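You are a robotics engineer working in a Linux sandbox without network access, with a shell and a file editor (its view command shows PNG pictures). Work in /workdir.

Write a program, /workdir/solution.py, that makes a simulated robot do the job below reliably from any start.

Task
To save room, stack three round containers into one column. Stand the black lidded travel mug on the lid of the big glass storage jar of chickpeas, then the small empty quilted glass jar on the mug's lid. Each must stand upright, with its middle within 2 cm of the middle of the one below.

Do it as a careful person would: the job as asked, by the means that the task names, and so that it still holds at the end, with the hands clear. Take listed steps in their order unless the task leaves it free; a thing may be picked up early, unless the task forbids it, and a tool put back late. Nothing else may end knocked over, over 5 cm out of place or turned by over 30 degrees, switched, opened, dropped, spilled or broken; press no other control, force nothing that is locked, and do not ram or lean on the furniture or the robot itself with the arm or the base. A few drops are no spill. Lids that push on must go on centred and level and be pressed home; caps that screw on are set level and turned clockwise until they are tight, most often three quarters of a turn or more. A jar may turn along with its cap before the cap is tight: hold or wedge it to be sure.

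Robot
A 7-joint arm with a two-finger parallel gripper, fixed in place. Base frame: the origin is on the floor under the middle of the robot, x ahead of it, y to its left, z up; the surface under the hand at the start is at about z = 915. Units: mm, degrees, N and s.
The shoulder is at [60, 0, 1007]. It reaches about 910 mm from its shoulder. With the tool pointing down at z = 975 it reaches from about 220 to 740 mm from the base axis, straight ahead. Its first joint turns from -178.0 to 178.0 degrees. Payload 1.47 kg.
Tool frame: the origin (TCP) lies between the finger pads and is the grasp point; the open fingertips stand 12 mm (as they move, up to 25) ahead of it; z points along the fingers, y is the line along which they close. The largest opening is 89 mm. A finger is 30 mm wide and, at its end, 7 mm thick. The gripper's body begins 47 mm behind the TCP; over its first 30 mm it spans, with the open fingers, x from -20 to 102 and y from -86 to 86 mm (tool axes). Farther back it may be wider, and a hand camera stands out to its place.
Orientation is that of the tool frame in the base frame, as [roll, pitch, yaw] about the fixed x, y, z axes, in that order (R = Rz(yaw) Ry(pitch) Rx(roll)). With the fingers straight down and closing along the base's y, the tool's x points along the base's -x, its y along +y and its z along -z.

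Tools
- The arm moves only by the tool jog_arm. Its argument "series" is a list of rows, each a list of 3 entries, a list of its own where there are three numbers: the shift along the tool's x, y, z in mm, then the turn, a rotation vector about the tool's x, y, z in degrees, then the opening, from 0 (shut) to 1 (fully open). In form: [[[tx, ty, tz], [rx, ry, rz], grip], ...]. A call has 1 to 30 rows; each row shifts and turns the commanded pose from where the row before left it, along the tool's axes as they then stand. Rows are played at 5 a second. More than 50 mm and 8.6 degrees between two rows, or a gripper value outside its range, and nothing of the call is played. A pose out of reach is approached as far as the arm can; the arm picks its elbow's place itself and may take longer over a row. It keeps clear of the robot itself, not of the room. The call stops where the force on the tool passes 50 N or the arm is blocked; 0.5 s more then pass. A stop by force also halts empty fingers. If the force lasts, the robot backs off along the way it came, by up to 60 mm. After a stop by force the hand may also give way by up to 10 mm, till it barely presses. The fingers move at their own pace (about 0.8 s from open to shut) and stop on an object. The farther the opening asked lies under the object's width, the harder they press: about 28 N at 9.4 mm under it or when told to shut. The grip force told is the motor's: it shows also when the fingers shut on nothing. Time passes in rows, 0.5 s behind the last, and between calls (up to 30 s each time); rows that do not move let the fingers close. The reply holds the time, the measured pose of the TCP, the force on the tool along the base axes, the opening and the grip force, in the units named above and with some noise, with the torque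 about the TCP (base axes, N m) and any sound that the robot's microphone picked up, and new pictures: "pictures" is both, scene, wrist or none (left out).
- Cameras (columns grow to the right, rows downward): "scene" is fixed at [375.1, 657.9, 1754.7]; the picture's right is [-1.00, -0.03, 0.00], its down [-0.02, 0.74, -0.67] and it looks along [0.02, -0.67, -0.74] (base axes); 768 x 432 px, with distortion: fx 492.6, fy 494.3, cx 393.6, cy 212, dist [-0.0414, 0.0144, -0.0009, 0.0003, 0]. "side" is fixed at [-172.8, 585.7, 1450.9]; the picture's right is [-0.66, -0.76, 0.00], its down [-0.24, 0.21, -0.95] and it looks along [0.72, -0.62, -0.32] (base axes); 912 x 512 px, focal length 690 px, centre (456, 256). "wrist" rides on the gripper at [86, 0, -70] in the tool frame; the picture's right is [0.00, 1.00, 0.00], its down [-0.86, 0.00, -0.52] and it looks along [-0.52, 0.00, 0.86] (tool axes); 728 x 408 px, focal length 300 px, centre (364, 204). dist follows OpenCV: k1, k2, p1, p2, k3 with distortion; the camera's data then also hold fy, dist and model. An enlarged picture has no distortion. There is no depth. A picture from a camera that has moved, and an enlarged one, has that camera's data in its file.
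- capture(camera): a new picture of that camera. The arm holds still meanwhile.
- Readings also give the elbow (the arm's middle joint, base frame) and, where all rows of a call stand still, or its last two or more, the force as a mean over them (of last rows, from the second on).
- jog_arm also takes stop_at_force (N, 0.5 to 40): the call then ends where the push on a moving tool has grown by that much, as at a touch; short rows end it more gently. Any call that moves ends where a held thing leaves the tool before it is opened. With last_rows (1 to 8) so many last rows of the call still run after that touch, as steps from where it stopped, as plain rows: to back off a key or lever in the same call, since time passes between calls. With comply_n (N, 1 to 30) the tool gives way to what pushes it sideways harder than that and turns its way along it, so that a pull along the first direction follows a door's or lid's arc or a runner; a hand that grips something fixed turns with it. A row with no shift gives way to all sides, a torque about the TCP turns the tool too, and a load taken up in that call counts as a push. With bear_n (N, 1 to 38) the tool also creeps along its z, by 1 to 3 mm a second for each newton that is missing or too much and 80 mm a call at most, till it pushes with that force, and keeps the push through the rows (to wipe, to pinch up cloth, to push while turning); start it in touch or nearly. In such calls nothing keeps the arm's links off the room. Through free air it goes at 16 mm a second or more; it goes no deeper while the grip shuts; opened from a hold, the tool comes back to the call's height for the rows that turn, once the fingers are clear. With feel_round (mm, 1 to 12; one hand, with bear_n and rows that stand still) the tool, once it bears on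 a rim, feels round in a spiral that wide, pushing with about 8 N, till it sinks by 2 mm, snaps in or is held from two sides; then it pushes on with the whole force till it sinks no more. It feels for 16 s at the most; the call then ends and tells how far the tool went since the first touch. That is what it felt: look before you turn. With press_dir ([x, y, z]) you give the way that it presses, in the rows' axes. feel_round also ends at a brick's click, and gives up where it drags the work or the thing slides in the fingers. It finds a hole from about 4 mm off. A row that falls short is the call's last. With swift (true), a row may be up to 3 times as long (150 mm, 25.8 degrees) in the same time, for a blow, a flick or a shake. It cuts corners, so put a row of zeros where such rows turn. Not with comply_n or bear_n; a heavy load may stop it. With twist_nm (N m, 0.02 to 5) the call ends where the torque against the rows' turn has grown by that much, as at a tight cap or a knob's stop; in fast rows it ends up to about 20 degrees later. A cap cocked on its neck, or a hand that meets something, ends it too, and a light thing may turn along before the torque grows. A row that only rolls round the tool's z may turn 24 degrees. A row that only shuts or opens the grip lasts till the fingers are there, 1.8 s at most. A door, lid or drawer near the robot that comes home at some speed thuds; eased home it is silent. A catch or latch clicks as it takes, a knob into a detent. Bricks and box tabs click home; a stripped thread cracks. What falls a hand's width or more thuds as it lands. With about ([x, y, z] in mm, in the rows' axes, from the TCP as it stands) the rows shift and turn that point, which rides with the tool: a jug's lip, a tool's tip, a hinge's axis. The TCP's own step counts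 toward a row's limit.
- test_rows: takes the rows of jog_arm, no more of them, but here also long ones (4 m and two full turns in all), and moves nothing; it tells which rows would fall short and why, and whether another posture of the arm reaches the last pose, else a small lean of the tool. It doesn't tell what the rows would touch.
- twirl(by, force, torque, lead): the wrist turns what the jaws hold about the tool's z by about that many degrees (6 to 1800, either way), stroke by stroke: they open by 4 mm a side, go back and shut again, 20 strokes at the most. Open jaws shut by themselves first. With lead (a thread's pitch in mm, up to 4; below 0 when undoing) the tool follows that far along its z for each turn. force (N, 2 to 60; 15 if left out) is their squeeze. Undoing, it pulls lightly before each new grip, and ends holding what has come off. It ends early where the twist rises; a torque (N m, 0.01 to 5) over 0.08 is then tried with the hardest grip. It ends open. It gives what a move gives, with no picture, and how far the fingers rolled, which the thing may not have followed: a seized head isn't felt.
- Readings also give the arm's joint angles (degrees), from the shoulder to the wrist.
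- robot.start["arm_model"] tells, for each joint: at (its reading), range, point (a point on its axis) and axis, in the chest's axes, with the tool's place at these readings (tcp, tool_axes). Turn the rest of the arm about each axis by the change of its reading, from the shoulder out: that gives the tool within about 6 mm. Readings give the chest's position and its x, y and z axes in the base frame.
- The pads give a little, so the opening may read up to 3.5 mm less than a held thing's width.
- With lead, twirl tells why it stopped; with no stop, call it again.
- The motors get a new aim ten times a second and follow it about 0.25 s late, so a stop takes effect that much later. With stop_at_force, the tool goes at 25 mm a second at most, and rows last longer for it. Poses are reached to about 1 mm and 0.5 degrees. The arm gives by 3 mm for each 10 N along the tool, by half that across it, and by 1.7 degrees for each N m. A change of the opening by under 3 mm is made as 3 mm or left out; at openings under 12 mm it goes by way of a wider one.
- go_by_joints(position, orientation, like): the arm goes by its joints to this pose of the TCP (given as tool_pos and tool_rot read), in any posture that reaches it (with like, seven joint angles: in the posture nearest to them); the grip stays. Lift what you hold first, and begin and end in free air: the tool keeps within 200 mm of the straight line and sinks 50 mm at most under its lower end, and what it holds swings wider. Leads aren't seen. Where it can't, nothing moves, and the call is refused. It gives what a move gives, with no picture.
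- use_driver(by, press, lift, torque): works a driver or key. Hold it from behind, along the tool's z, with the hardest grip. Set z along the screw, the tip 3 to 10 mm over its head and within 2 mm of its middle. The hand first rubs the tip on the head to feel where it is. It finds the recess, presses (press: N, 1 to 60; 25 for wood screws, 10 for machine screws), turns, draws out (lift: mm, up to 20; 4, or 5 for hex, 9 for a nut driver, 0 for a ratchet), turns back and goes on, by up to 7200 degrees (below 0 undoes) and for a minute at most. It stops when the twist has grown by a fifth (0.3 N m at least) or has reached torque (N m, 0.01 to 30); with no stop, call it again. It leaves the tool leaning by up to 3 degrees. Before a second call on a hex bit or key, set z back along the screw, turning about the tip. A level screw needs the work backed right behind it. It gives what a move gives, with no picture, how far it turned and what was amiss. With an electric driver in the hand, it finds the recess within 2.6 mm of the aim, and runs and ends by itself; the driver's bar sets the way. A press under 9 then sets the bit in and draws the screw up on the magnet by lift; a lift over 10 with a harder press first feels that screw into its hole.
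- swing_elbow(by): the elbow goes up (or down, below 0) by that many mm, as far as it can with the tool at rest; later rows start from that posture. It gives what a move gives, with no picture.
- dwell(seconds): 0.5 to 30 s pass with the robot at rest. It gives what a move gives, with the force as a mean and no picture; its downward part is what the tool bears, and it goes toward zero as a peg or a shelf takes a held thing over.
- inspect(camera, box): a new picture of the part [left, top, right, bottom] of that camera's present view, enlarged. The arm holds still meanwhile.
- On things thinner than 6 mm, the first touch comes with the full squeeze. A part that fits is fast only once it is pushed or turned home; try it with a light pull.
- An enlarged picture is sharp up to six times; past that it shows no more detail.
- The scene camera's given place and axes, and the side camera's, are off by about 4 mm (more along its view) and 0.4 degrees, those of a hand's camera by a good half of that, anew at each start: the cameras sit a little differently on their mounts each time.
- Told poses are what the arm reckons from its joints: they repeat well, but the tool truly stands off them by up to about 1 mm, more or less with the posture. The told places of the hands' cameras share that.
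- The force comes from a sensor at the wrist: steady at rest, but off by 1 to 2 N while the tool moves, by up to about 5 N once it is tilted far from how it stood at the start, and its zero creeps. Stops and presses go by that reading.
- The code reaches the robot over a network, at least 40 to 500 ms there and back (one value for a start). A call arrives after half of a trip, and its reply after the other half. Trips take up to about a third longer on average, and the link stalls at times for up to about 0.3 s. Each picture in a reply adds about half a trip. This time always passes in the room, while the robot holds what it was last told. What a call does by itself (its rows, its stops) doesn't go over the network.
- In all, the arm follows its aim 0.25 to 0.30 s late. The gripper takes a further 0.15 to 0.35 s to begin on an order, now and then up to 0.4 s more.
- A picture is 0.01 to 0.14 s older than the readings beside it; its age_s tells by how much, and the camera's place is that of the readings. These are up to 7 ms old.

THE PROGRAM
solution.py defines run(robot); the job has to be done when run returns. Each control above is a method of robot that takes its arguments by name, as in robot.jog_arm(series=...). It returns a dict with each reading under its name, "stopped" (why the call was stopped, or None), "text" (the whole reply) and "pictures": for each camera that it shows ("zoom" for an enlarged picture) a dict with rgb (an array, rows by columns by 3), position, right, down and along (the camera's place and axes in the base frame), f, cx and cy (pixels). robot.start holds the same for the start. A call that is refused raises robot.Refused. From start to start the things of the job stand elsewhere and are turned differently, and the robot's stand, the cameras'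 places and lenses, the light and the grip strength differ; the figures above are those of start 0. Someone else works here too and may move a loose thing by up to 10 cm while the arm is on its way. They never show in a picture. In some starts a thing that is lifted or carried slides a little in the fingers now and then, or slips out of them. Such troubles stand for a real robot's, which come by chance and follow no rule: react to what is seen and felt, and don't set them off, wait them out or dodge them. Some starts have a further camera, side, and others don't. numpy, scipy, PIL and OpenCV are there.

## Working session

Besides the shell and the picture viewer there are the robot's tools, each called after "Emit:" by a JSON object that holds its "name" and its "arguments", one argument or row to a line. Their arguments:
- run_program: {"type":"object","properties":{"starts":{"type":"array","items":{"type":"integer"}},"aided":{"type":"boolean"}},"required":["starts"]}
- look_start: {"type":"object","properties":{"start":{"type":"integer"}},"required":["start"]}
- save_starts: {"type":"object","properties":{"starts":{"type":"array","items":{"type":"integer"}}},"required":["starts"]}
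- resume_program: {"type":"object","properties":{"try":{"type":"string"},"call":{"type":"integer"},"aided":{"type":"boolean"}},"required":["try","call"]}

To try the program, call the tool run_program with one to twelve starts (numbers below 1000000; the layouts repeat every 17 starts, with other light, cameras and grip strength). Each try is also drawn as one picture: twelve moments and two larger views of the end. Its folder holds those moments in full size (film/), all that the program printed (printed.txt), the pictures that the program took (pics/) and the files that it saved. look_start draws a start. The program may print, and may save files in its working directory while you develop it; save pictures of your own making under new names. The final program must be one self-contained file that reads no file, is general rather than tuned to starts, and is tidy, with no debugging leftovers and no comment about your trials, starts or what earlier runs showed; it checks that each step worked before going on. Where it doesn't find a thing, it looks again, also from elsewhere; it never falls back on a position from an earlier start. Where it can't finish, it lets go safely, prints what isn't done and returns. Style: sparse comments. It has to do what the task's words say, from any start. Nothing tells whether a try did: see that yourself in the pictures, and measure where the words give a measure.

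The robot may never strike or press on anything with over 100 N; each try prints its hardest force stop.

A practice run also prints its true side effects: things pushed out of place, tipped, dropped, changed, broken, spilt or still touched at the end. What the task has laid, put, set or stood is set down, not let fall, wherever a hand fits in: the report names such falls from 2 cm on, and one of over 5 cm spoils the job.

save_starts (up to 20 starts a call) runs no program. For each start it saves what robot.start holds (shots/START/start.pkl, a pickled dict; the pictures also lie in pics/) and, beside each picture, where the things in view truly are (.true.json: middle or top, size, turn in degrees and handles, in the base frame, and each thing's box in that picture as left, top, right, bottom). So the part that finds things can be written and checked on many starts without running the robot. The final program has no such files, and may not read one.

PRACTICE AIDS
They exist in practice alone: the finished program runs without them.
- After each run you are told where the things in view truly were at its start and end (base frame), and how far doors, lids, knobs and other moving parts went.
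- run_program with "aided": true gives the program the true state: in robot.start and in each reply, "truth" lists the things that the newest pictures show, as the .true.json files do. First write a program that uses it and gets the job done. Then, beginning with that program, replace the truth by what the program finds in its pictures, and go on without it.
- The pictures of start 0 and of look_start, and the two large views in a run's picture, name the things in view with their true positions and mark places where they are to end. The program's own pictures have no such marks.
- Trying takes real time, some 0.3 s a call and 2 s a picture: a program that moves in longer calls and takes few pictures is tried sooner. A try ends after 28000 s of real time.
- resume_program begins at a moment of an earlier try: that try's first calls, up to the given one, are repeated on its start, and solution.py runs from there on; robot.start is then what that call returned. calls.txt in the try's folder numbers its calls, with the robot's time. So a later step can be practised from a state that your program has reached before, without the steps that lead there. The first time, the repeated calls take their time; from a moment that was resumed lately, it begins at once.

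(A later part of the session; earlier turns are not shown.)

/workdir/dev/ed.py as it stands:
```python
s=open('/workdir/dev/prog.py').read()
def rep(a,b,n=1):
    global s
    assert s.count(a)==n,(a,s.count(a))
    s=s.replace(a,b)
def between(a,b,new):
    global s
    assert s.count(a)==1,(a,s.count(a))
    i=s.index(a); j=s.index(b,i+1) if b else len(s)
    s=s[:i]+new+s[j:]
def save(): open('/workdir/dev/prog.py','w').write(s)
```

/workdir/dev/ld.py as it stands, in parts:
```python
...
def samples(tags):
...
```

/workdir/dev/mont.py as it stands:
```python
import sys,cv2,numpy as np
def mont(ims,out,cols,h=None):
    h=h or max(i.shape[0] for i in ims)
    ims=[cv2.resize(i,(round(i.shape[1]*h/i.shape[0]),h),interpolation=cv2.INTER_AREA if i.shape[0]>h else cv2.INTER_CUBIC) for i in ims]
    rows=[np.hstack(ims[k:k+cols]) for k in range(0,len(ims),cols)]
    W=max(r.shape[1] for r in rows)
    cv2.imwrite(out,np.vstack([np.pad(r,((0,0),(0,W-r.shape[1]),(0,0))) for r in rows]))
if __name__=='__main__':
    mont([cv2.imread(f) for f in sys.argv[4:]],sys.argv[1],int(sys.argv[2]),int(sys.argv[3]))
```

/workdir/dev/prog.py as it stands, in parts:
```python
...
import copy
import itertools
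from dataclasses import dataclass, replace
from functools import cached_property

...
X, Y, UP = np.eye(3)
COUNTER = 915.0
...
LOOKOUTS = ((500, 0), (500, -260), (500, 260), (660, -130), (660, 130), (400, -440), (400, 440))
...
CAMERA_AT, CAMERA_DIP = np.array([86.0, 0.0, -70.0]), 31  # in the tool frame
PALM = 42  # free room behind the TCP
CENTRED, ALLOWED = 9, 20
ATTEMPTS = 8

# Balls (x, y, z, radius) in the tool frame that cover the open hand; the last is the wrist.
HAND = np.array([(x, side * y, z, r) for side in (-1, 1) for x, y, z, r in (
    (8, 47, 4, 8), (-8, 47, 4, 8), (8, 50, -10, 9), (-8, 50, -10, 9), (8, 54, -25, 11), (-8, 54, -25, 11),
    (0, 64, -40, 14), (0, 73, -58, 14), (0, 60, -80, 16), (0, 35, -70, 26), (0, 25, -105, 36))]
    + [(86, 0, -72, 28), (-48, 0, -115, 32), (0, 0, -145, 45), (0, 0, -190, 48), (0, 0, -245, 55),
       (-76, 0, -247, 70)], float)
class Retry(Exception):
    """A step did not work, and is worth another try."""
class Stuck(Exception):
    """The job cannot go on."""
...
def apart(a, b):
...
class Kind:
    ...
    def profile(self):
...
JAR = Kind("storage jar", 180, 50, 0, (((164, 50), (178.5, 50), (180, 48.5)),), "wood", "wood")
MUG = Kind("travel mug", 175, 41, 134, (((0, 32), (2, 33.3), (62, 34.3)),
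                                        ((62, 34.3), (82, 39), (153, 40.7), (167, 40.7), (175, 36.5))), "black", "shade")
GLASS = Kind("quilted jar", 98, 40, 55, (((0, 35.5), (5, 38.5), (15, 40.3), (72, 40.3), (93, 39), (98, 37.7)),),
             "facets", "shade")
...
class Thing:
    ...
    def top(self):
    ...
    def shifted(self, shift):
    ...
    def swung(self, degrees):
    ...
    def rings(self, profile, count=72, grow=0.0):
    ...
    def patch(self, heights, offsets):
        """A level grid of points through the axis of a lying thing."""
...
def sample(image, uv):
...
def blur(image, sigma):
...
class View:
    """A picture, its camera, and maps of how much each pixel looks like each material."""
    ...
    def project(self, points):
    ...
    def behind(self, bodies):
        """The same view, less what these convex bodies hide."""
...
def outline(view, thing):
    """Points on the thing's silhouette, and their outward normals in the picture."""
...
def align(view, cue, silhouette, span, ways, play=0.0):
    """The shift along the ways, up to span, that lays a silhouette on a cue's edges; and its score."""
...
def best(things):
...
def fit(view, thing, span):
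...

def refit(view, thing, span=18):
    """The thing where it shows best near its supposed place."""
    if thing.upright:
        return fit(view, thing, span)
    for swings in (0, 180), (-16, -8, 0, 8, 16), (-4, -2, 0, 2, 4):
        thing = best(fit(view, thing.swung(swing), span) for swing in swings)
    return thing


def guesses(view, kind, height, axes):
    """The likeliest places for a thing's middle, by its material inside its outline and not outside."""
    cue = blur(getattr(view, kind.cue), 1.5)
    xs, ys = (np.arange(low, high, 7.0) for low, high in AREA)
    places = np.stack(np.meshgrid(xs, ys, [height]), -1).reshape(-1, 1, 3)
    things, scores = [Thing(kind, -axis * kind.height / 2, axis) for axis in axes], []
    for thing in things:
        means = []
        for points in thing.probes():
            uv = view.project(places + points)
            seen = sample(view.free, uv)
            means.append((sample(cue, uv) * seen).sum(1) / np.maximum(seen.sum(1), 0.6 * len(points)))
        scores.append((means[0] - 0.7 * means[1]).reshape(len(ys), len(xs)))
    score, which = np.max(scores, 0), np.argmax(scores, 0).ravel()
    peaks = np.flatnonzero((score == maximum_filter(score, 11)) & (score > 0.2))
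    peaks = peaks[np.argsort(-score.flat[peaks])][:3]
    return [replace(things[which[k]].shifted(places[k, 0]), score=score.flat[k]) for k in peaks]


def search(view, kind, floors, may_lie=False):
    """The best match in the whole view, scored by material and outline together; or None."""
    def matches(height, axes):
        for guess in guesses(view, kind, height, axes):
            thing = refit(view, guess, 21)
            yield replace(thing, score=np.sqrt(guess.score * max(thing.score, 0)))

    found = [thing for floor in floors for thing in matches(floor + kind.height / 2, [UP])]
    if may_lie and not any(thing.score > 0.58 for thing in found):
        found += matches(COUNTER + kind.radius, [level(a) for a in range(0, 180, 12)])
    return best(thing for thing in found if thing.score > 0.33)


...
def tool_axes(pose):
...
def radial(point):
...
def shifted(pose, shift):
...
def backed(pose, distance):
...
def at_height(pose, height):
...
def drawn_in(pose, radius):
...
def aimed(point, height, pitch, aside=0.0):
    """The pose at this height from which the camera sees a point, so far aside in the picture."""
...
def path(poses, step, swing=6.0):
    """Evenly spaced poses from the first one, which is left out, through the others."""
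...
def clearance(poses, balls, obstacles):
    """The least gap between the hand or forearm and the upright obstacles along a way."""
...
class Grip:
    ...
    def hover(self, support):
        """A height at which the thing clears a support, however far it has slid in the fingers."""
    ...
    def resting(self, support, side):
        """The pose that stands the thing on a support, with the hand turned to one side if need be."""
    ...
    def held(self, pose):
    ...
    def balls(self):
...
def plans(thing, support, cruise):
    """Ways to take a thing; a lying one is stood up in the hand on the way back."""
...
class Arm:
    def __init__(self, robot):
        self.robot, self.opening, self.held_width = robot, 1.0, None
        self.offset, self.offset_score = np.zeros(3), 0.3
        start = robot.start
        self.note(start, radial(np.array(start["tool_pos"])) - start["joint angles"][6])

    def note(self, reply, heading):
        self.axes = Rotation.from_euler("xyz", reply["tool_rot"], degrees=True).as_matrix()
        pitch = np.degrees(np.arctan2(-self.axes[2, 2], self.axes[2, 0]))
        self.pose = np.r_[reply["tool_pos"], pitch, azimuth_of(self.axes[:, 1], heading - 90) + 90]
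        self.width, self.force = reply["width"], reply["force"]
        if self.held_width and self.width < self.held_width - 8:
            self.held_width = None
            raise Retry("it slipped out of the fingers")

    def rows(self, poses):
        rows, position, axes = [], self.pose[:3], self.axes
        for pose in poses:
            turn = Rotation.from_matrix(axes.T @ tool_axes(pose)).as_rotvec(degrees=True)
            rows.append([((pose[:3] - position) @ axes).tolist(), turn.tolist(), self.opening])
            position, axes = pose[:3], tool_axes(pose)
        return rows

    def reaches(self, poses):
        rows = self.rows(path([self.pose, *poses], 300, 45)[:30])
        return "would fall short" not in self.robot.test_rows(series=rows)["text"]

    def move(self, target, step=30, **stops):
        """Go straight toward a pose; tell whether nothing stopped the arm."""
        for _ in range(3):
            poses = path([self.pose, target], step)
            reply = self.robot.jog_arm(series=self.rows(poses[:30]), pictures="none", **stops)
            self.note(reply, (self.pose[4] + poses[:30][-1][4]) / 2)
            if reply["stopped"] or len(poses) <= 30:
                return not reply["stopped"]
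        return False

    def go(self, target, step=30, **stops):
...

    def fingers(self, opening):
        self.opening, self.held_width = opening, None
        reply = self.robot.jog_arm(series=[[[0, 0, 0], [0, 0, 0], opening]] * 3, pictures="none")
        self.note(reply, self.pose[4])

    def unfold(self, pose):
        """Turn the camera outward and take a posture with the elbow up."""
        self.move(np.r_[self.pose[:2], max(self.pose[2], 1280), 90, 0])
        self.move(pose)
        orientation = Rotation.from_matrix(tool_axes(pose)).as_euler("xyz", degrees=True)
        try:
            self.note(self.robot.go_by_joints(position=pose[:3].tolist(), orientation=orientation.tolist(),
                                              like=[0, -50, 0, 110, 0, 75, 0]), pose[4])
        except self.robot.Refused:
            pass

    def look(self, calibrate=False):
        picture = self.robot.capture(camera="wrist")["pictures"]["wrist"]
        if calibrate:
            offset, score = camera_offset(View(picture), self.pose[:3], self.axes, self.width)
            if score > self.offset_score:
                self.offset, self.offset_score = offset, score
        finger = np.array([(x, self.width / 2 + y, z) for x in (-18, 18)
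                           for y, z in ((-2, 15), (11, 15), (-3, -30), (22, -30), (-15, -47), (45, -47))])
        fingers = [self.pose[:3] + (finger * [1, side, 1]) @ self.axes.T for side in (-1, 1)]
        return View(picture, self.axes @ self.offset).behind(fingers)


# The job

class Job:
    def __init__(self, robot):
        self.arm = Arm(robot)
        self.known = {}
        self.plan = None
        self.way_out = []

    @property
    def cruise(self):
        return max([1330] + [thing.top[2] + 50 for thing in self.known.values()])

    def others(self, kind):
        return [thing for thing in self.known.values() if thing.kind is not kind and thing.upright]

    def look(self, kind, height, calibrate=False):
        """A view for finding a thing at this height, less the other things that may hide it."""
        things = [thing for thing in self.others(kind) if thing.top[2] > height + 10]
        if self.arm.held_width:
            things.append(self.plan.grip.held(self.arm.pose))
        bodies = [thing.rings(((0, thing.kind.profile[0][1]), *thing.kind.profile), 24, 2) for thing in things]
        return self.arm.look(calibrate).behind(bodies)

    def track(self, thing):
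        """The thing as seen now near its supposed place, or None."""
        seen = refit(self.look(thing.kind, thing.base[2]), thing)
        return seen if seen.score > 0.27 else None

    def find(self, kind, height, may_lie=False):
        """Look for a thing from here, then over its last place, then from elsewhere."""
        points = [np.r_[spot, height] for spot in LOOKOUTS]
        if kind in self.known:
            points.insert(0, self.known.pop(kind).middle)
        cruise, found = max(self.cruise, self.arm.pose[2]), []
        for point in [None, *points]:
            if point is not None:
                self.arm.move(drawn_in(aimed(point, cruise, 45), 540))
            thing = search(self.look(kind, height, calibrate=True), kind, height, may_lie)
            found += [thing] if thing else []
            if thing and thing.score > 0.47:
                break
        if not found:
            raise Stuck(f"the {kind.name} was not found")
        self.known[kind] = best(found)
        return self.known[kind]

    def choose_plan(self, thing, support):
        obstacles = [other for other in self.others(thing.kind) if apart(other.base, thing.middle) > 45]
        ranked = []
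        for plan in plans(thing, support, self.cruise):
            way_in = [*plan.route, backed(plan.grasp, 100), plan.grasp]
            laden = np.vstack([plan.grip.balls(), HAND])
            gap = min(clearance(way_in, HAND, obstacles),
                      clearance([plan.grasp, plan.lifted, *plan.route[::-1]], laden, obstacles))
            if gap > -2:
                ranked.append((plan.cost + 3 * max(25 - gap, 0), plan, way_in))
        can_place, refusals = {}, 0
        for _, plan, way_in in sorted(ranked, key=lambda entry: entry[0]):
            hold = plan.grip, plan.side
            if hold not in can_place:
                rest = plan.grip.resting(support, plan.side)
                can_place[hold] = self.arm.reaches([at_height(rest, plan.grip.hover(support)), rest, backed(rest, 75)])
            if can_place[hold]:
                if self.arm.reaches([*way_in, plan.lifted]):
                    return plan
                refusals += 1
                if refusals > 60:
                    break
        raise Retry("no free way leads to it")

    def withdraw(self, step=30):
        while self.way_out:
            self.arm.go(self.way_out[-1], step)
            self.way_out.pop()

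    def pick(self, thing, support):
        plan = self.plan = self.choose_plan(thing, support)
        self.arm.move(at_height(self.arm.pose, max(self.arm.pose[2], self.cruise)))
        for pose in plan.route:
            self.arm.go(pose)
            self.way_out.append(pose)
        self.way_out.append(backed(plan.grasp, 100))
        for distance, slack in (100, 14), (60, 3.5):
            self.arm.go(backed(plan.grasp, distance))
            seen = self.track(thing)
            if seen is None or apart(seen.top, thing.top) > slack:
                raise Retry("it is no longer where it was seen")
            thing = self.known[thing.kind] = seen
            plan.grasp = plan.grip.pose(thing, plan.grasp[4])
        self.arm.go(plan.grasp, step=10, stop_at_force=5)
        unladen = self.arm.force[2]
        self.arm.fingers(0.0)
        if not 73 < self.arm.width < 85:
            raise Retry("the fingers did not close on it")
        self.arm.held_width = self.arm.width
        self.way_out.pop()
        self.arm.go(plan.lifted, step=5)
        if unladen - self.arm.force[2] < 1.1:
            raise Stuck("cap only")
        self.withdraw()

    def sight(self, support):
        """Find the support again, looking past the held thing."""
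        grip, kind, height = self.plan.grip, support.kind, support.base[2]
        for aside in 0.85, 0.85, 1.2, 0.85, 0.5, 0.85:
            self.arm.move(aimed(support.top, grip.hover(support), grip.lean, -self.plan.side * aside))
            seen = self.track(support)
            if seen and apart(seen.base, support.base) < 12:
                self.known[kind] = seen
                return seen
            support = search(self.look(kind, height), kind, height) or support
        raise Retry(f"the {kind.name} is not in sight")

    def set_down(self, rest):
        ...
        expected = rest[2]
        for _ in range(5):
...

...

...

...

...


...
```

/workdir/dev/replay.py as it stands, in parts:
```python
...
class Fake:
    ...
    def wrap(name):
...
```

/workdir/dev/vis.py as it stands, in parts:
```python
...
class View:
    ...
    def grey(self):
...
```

View /tmp/v.png

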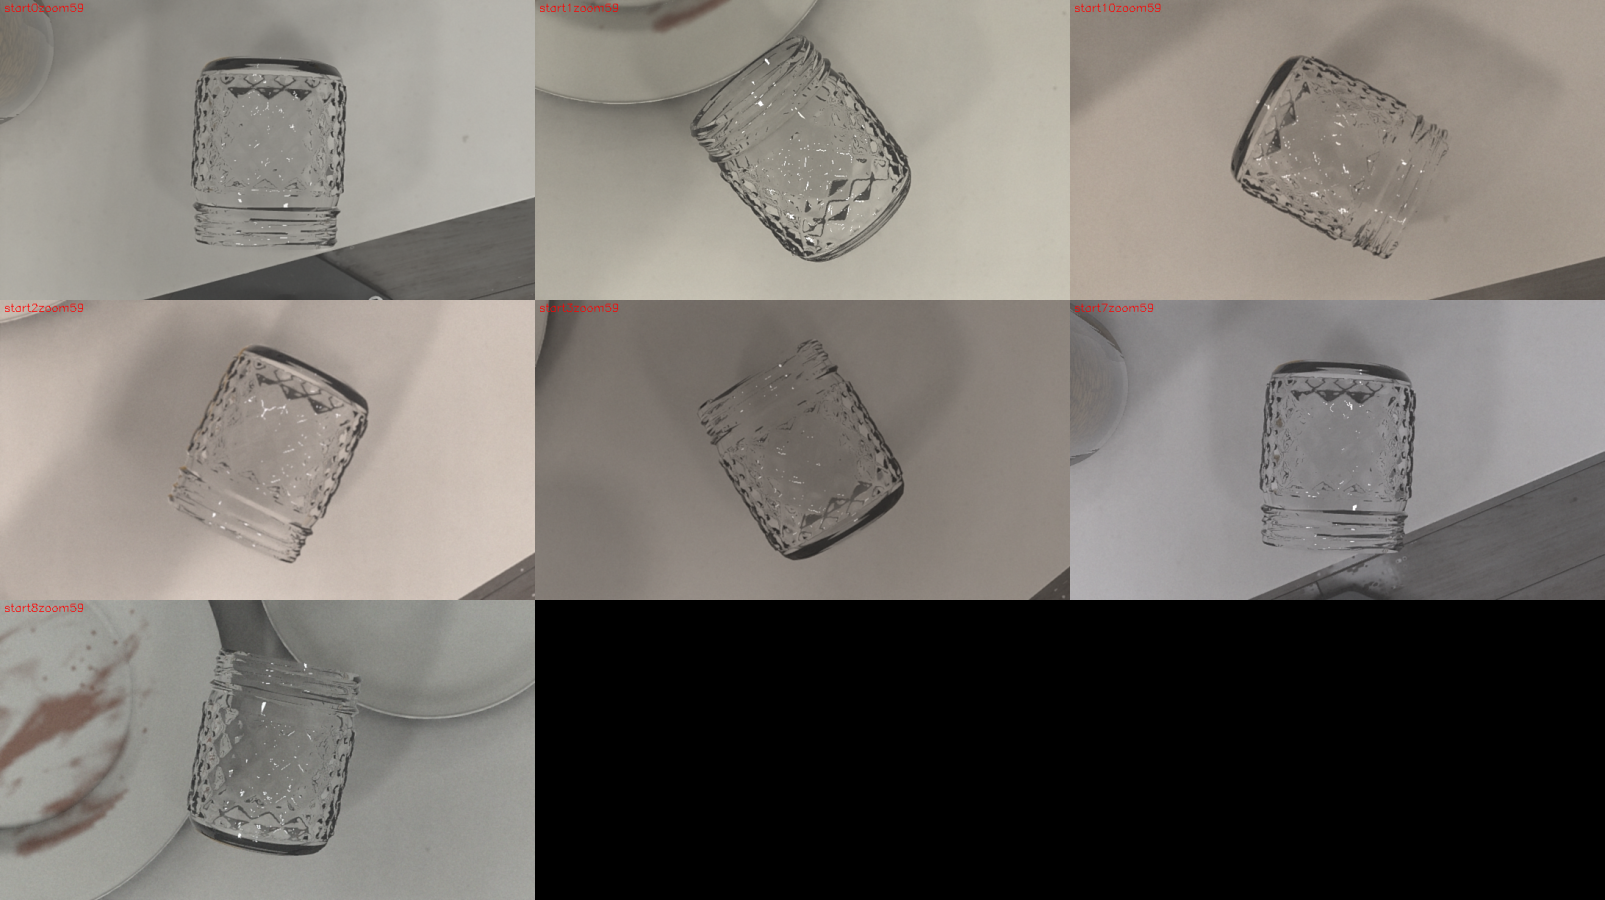

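```bash
cd /workdir/dev; cat > t11.py <<'E'
from ld import *
from mont import mont
ims=[]
far={n[:-6]:v for n,v,t in samples(('over59',))}
for n,v,t in samples(('zoom59','zoom')):
    c=np.array(t['centre'])
    g=search(far[n[:n.index('zoom')]],GLASS,[COUNTER],True)
    if g.upright: print(n,'upright',g.score); continue
    g=refit(v,g)
    def pattern(th):
        pts=th.patch(np.arange(6,28,1.0),np.arange(-26,27,1.0)); uv=v.project(pts).reshape(22,53,2)
        p=sample(blur(v.shade,1.5),uv)
        dark=sample(blur(v.shade,1.5),v.project(th.patch(np.arange(0,28,1.0),np.arange(-20,21,1.0))).reshape(28,41,2))
        return round(float(np.abs(np.diff(p,axis=1)).mean()*100),1), round(float(dark.mean()),2), round(fit(v,th,10).score,2)
    print(n,t['tilt'],round(apart(g.middle,c),1),round(g.score,2),pattern(g),pattern(g.swung(180)))
    im=v.rgb.clip(0,255).astype(np.uint8)[...,::-1].copy(); cv2.putText(im,n,(5,15),0,.5,(0,0,255),1); ims.append(im)
    for u in v.project(outline(v,g)[0]): cv2.circle(im,u.astype(int),1,(0,0,255))
    cv2.circle(im,v.project(g.base).astype(int),6,(255,0,0),-1)
mont(ims,'/tmp/v.png',4,230)
E
python3 t11.py
```

```text
start0zoom 89 1.0 0.5 (6.7, -4.9, np.float64(0.5)) (2.1, -4.96, np.float64(0.47))
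start0zoom59 89 1.1 0.41 (5.1, -4.79, np.float64(0.41)) (1.7, -4.87, np.float64(0.36))
start1zoom 75 1.9 0.29 (6.3, -4.8, np.float64(0.29)) (1.8, -4.83, np.float64(0.25))
start1zoom59 75 3.4 0.22 (6.6, -4.95, np.float64(0.22)) (2.3, -4.86, np.float64(0.2))
start10zoom 89 1.2 0.46 (4.7, -4.9, np.float64(0.46)) (1.7, -4.88, np.float64(0.41))
start10zoom59 89 1.6 0.4 (3.5, -4.8, np.float64(0.4)) (1.4, -4.87, np.float64(0.35))
start2zoom 89 1.3 0.43 (5.1, -5.09, np.float64(0.43)) (1.4, -5.09, np.float64(0.39))
start2zoom59 89 0.5 0.42 (4.3, -4.9, np.float64(0.42)) (1.0, -5.05, np.float64(0.38))
start3zoom 89 1.0 0.35 (1.6, -4.73, np.float64(0.35)) (1.4, -4.71, np.float64(0.31))
start3zoom59 89 1.0 0.41 (3.6, -4.58, np.float64(0.41)) (1.2, -4.59, np.float64(0.37))
start7zoom 89 3.0 0.51 (6.6, -4.85, np.float64(0.51)) (2.0, -4.92, np.float64(0.46))
start7zoom59 89 3.0 0.38 (4.7, -4.74, np.float64(0.39)) (1.8, -4.82, np.float64(0.33))
start8zoom 77 9.6 0.2 (2.1, -4.77, np.float64(0.2)) (2.1, -4.84, np.float64(0.19))
start8zoom59 77 2.0 0.21 (5.1, -4.73, np.float64(0.21)) (2.2, -4.67, np.float64(0.2))
```

View /tmp/v.png

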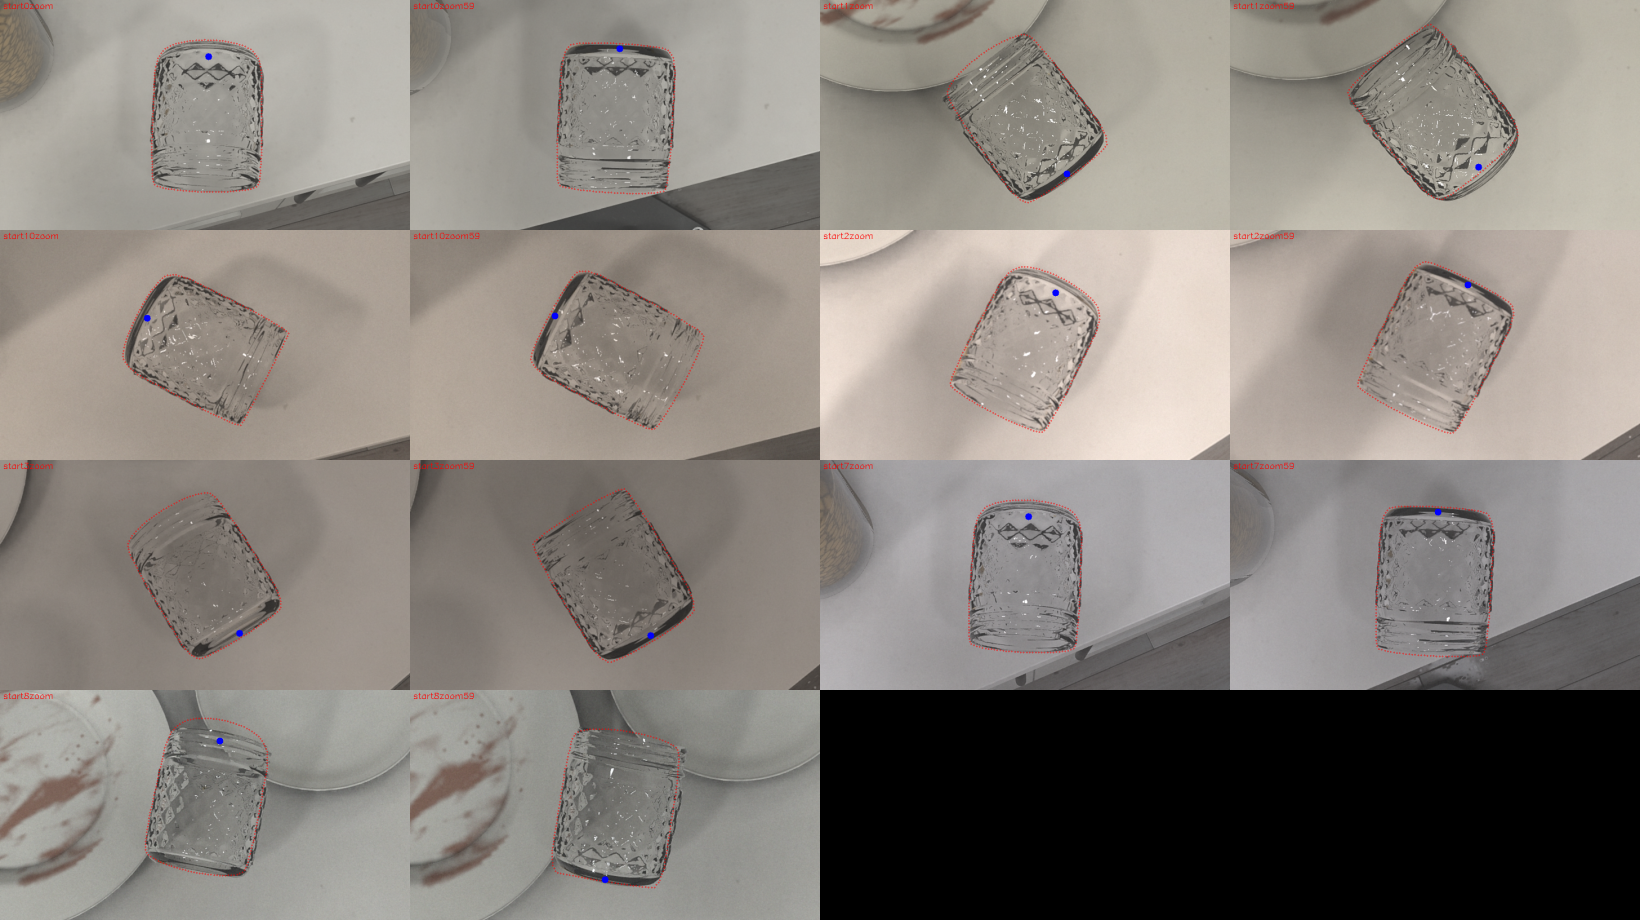

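```bash
cd /workdir/dev; cp prog.py prog_v1.py; cat > /tmp/e1.py <<'E'
import sys; sys.path.insert(0,'/workdir/dev')
from ed import *
rep('''PALM = 42  # free room behind the TCP
CENTRED, ALLOWED = 9, 20
ATTEMPTS = 8
''','''PALM = 42  # free room behind the TCP
FINGERTIP = np.array([-15.0, 0.0, 25.0])  # the lower edge of the shut fingers
CENTRED, ALLOWED = 9, 20
ATTEMPTS = 12
''')
between('def refit(view, thing, span=18):','def guesses(','''def refit(view, thing, span=18):
    """The thing where it shows best near its supposed place."""
    if thing.upright:
        return fit(view, thing, span)
    for swings in (-16, -8, 0, 8, 16), (-4, -2, 0, 2, 4):
        thing = best(fit(view, thing.swung(swing), span) for swing in swings)
    return thing


def quilting(view, thing):
    """How much pattern shows near a lying thing's base; a mouth has only its thread, which runs across."""
    uv = view.project(thing.patch(range(6, 28), range(-26, 27))).reshape(22, 53, 2)
    return np.abs(np.diff(sample(blur(view.shade, 1.5), uv))).mean()


def slide(view, thing):
    """How far a held thing shows to have slid along its axis."""
    shift, score = align(view, view.shade, lambda by: outline(view, thing.shifted(by - 20 * thing.axis)),
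                         28, [thing.axis], play=1.2)
    return 20 - shift @ thing.axis


''')
rep('''        for guess in guesses(view, kind, height, axes):
            thing = refit(view, guess, 21)
''','''        for guess in guesses(view, kind, height, axes):
            ways = [guess] if guess.upright else [guess, guess.swung(180)]
            thing = best(refit(view, way, 21) for way in ways)
''')
rep('return best(thing for thing in found if thing.score > 0.33)','return best(thing for thing in found if thing.score > 0.36)')
rep('''        self.robot, self.opening, self.held_width = robot, 1.0, None
''','''        self.robot, self.opening, self.holding, self.lid_loose = robot, 1.0, False, False
''')
between('''        self.width, self.force = reply["width"], reply["force"]''','    def rows(','''        self.width = reply["width"]
        for sound in reply.get("heard", "").split(", "):
            self.lid_loose = {"pop": True, "snap": False}.get(sound, self.lid_loose)
        if self.holding and self.width < 60:
            self.holding = False
            raise Retry("it slipped out of the fingers")

''')
between('    def reaches(self, poses):','    def move(','''    def reaches(self, poses):
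        rows = self.rows(path([self.pose, *poses], 300, 45)[:30])
        try:
            return "would fall short" not in self.robot.test_rows(series=rows)["text"]
        except self.robot.Refused:
            return False

''')
between('    def fingers(self, opening):','    def unfold(','''    def stay(self, rows, **options):
        reply = self.robot.jog_arm(series=[[[0, 0, 0], [0, 0, 0], self.opening]] * rows, pictures="none", **options)
        self.note(reply, self.pose[4])

    def fingers(self, opening):
        self.opening, self.holding = min(opening, 1.0), False
        self.stay(3)

''')
rep('''        return View(picture, self.axes @ self.offset).behind(fingers)
''','''        return View(picture, self.axes @ self.offset).behind(fingers)

    def zoom(self, point):
        """A view around a point, enlarged four times."""
        view = self.look()
        half = np.array(view.grey.shape[::-1]) // 8
        middle = np.clip(view.project(point), half, 7 * half).astype(int)
        reply = self.robot.inspect(camera="wrist", box=[*(middle - half).tolist(), *(middle + half).tolist()])
        return View(reply["pictures"]["zoom"], self.axes @ self.offset)
''')
between('class Job:',None,'''class Job:
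    def __init__(self, robot):
        self.arm = Arm(robot)
        self.known = {}
        self.plan = None
        self.way_out = []

    @property
    def cruise(self):
        return max([1330] + [thing.top[2] + 50 for thing in self.known.values()])

    def others(self, kind):
        return [thing for thing in self.known.values() if thing.kind is not kind and thing.upright]

    def look(self, kind, floor, calibrate=False):
        """A view for finding a thing that stands at this height, less the other things that may hide it."""
        things = [thing for thing in self.others(kind) if thing.top[2] > floor + 10]
        if self.arm.holding:
            things.append(self.plan.grip.held(self.arm.pose))
        bodies = [thing.rings(((0, thing.kind.profile[0][1]), *thing.kind.profile), 24, 2) for thing in things]
        return self.arm.look(calibrate).behind(bodies)

    def track(self, thing):
        """The thing as seen now near its supposed place, or None."""
        seen = refit(self.look(thing.kind, thing.base[2]), thing)
        return seen if seen.score > 0.27 else None

    def examine(self, thing):
        """A lying thing seen closely from straight above, with its base at the right end; or None."""
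        self.arm.move(drawn_in(aimed(thing.middle, self.cruise, 90 - CAMERA_DIP), 640))
        view = self.arm.zoom(thing.middle)
        ways = [refit(view, thing.swung(swing)) for swing in (0, 180)]
        seen = max(ways, key=lambda way: quilting(view, way)) if thing.kind is GLASS else best(ways)
        return seen if seen.score > 0.17 else None

    def find(self, kind, floors, may_lie=False):
        """Look for a thing from here, then over its last place, then from elsewhere."""
        points = [np.r_[spot, floors[0]] for spot in LOOKOUTS]
        if kind in self.known:
            points.insert(0, self.known.pop(kind).middle)
        cruise, found = max(self.cruise, self.arm.pose[2]), []
        for point in [None, *points]:
            if point is not None:
                self.arm.move(drawn_in(aimed(point, cruise, 45), 540))
            found.append(search(self.look(kind, floors[0], calibrate=True), kind, floors, may_lie))
            if found[-1] and found[-1].score > 0.47:
                break
        for thing in sorted(filter(None, found), key=lambda thing: -thing.score):
            thing = thing if thing.upright else self.examine(thing)
            if thing:
                self.known[kind] = thing
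                return thing
        raise Stuck(f"the {kind.name} was not found")

    def choose_plan(self, thing, support):
        obstacles = [other for other in self.others(thing.kind) if apart(other.base, thing.middle) > 45]
        ranked = []
        for plan in plans(thing, support, self.cruise):
            way_in = [*plan.route, backed(plan.grasp, 100), plan.grasp]
            laden = np.vstack([plan.grip.balls(), HAND])
            gap = min(clearance(way_in, HAND, obstacles),
                      clearance([plan.grasp, plan.lifted, *plan.route[::-1]], laden, obstacles))
            if gap > -2:
                ranked.append((plan.cost + 3 * max(25 - gap, 0), plan, way_in))
        can_place, refusals = {}, 0
        for _, plan, way_in in sorted(ranked, key=lambda entry: entry[0]):
            hold = plan.grip, plan.side
            if hold not in can_place:
                rest = plan.grip.resting(support, plan.side)
                can_place[hold] = self.arm.reaches([at_height(rest, plan.grip.hover(support)), rest, backed(rest, 75)])
            if can_place[hold]:
                if self.arm.reaches([*way_in, plan.lifted]):
                    return plan
                refusals += 1
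                if refusals > 60:
                    break
        raise Retry("no free way leads to it")

    def withdraw(self):
        while self.way_out:
            self.arm.go(self.way_out[-1])
            self.way_out.pop()

    def held_well(self):
        """The mug's lid keeps it from sliding far unless it pops off; the jar has to be looked at."""
        if self.plan.grip.kind is MUG:
            return not self.arm.lid_loose
        return slide(self.arm.look(), self.plan.grip.held(self.arm.pose)) < 12

    def pick(self, thing, support):
        plan = self.plan = self.choose_plan(thing, support)
        self.arm.move(at_height(self.arm.pose, max(self.arm.pose[2], self.cruise)))
        for pose in plan.route:
            self.arm.go(pose)
            self.way_out.append(pose)
        self.way_out.append(backed(plan.grasp, 100))
        for distance, slack in (100, 14), (60, 3.5):
            self.arm.go(backed(plan.grasp, distance))
            seen = self.track(thing)
            if seen is None or apart(seen.top, thing.top) > slack:
                raise Retry("it is no longer where it was seen")
            thing = self.known[thing.kind] = seen
            plan.grasp = plan.grip.pose(thing, plan.grasp[4])
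        self.arm.go(plan.grasp, step=10, stop_at_force=5)
        self.arm.fingers(0.0)
        if not 73 < self.arm.width < 85:
            raise Retry("the fingers did not close on it")
        self.arm.holding = True
        self.way_out.pop()
        self.arm.go(plan.lifted, step=10)
        if not self.held_well():
            raise Retry("it slid in the fingers")
        self.withdraw()

    def sight(self, support):
        """Find the support again, looking past the held thing."""
        grip, kind, floor = self.plan.grip, support.kind, support.base[2]
        for aside in 0.85, 0.85, 1.2, 0.85, 0.5, 0.85:
            self.arm.move(aimed(support.top, grip.hover(support), grip.lean, -self.plan.side * aside))
            seen = self.track(support)
            if seen and apart(seen.base, support.base) < 12:
                self.known[kind] = seen
                return seen
            support = search(self.look(kind, floor), kind, [floor]) or support
        raise Retry(f"the {kind.name} is not in sight")

    def set_down(self, rest):
        """Lower the held thing until it touches; it may have slid down in the fingers."""
        self.arm.move(shifted(rest, 24 * UP), step=4, stop_at_force=4)
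        expected = rest[2]
        for _ in range(5):
            if self.arm.move(shifted(rest, -8 * UP), step=0.8, stop_at_force=3):
                break
            if abs(self.arm.pose[2] - expected) < 2:
                return True
            expected = self.arm.pose[2]
        return False

    def release(self):
        """Ease the grip and sink a little before opening, so that no ledge rides along on a finger."""
        self.arm.fingers((self.arm.width + 5) / 89)
        self.arm.move(shifted(self.arm.pose, -4 * UP), step=2, stop_at_force=3)
        self.arm.fingers(1.0)
        self.arm.move(backed(self.arm.pose, 75), step=10)

    def place(self, support):
        """Stand the held thing on the support; return it as seen afterwards."""
        grip = self.plan.grip
        for _ in range(3):
            support = self.sight(support)
            if not self.held_well():
                raise Retry("it slid in the fingers")
            rest = grip.resting(support, self.plan.side)
            self.arm.go(at_height(rest, grip.hover(support)))
            self.way_out = [self.arm.pose]
            if self.set_down(rest):
                break
            self.withdraw()
        else:
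            raise Retry("it found no footing")
        self.way_out = []
        thing = self.known[grip.kind] = Thing(grip.kind, support.top, UP)
        self.release()
        seen = self.track(thing)
        self.arm.move(aimed(thing.base, self.cruise, 35))
        seen = seen or self.track(thing)
        if not seen:
            raise Retry(f"it is not seen on the {support.kind.name}")
        self.known[grip.kind] = seen
        return seen

    def put_back(self):
        plan = self.plan
        if apart(self.arm.pose, plan.lifted) > 3:
            self.withdraw()
            for pose in [*plan.route, plan.lifted]:
                self.arm.move(pose)
        self.way_out = list(plan.route)
        if not self.set_down(plan.grasp):
            self.arm.move(np.r_[plan.grasp[:2], COUNTER + 10, max(plan.grasp[3], 50), plan.grasp[4]],
                          step=5, stop_at_force=4)
        self.release()

    def free_hand(self):
        """Put back what is still held, open, and rise to the travelling height."""
        if self.arm.holding:
            with suppress(Retry):
                self.put_back()
        if self.arm.opening < 1:
            self.arm.fingers(1.0)
        while self.way_out:
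            self.arm.move(self.way_out.pop(), step=20)
        if self.arm.pose[2] < self.cruise - 10:
            self.arm.move(at_height(self.arm.pose, self.cruise))

    def press_lid(self, mug):
        """Press the lid home with the shut fingers; on the counter, rub it round in case it lies askew."""
        if not mug.upright:
            raise Stuck("the mug lies on its side with its lid off")
        pose = np.r_[mug.top, 50, radial(mug.top)]
        touch = shifted(pose, -tool_axes(pose) @ FINGERTIP)
        self.arm.go(at_height(touch, self.cruise))
        self.arm.fingers(0.0)
        self.way_out = [self.arm.pose]
        self.arm.move(shifted(touch, 25 * UP), step=5, stop_at_force=5)
        pressed = not self.arm.move(shifted(touch, -15 * UP), step=1.5, stop_at_force=22)
        if pressed and self.arm.lid_loose and mug.base[2] < COUNTER + 10:
            self.arm.stay(10, bear_n=20, feel_round=8, press_dir=(-UP @ self.arm.axes).tolist())
        self.free_hand()

    def stack(self, kind, below, floor):
        thing = None
        for attempt in range(ATTEMPTS, -1, -1):
            try:
                if thing is None:
                    thing = self.find(kind, [COUNTER, self.find(below, [floor]).top[2]], may_lie=True)
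                support = self.known[below]
                if self.arm.lid_loose and attempt:
                    self.press_lid(self.known[MUG])
                    thing = None
                elif apart(thing.base, support.base) < (CENTRED if attempt > 3 else ALLOWED - 4):
                    print(f"The {kind.name} stands on the {below.name}, "
                          f"{apart(thing.base, support.base):.0f} mm off its middle.")
                    return
                elif attempt:
                    self.pick(thing, support)
                    thing = self.place(support)
            except Retry as reason:
                print(f"The {kind.name}: {reason}.")
                thing = None
                self.free_hand()
        raise Stuck("every attempt failed")


def run(robot):
    job = Job(robot)
    steps = [(MUG, JAR, COUNTER), (GLASS, MUG, COUNTER + JAR.height)]
    try:
        job.arm.unfold(np.array([350.0, 0.0, job.cruise, 46.0, 0.0]))
        while steps:
            job.stack(*steps[0])
            steps.pop(0)
    except (Stuck, robot.Refused) as reason:
        job.free_hand()
        for kind, below, _ in steps:
            print(f"Not done: the {kind.name} is not on the {below.name} ({reason}).")
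        return
    job.arm.move(drawn_in(np.r_[job.arm.pose[:3], 45, job.arm.pose[4]], 250))
    print("The column stands.")
''')
rep('import itertools\n','import itertools\nfrom contextlib import suppress\n')
save()
E
python3 /tmp/e1.py && python3 -c "import prog" && cat > ../solution.py <<'E'
import sys
sys.path.insert(0,'/workdir/dev')
import wrap
def run(robot): wrap.run(robot)
E
```

```text
(no output)
```

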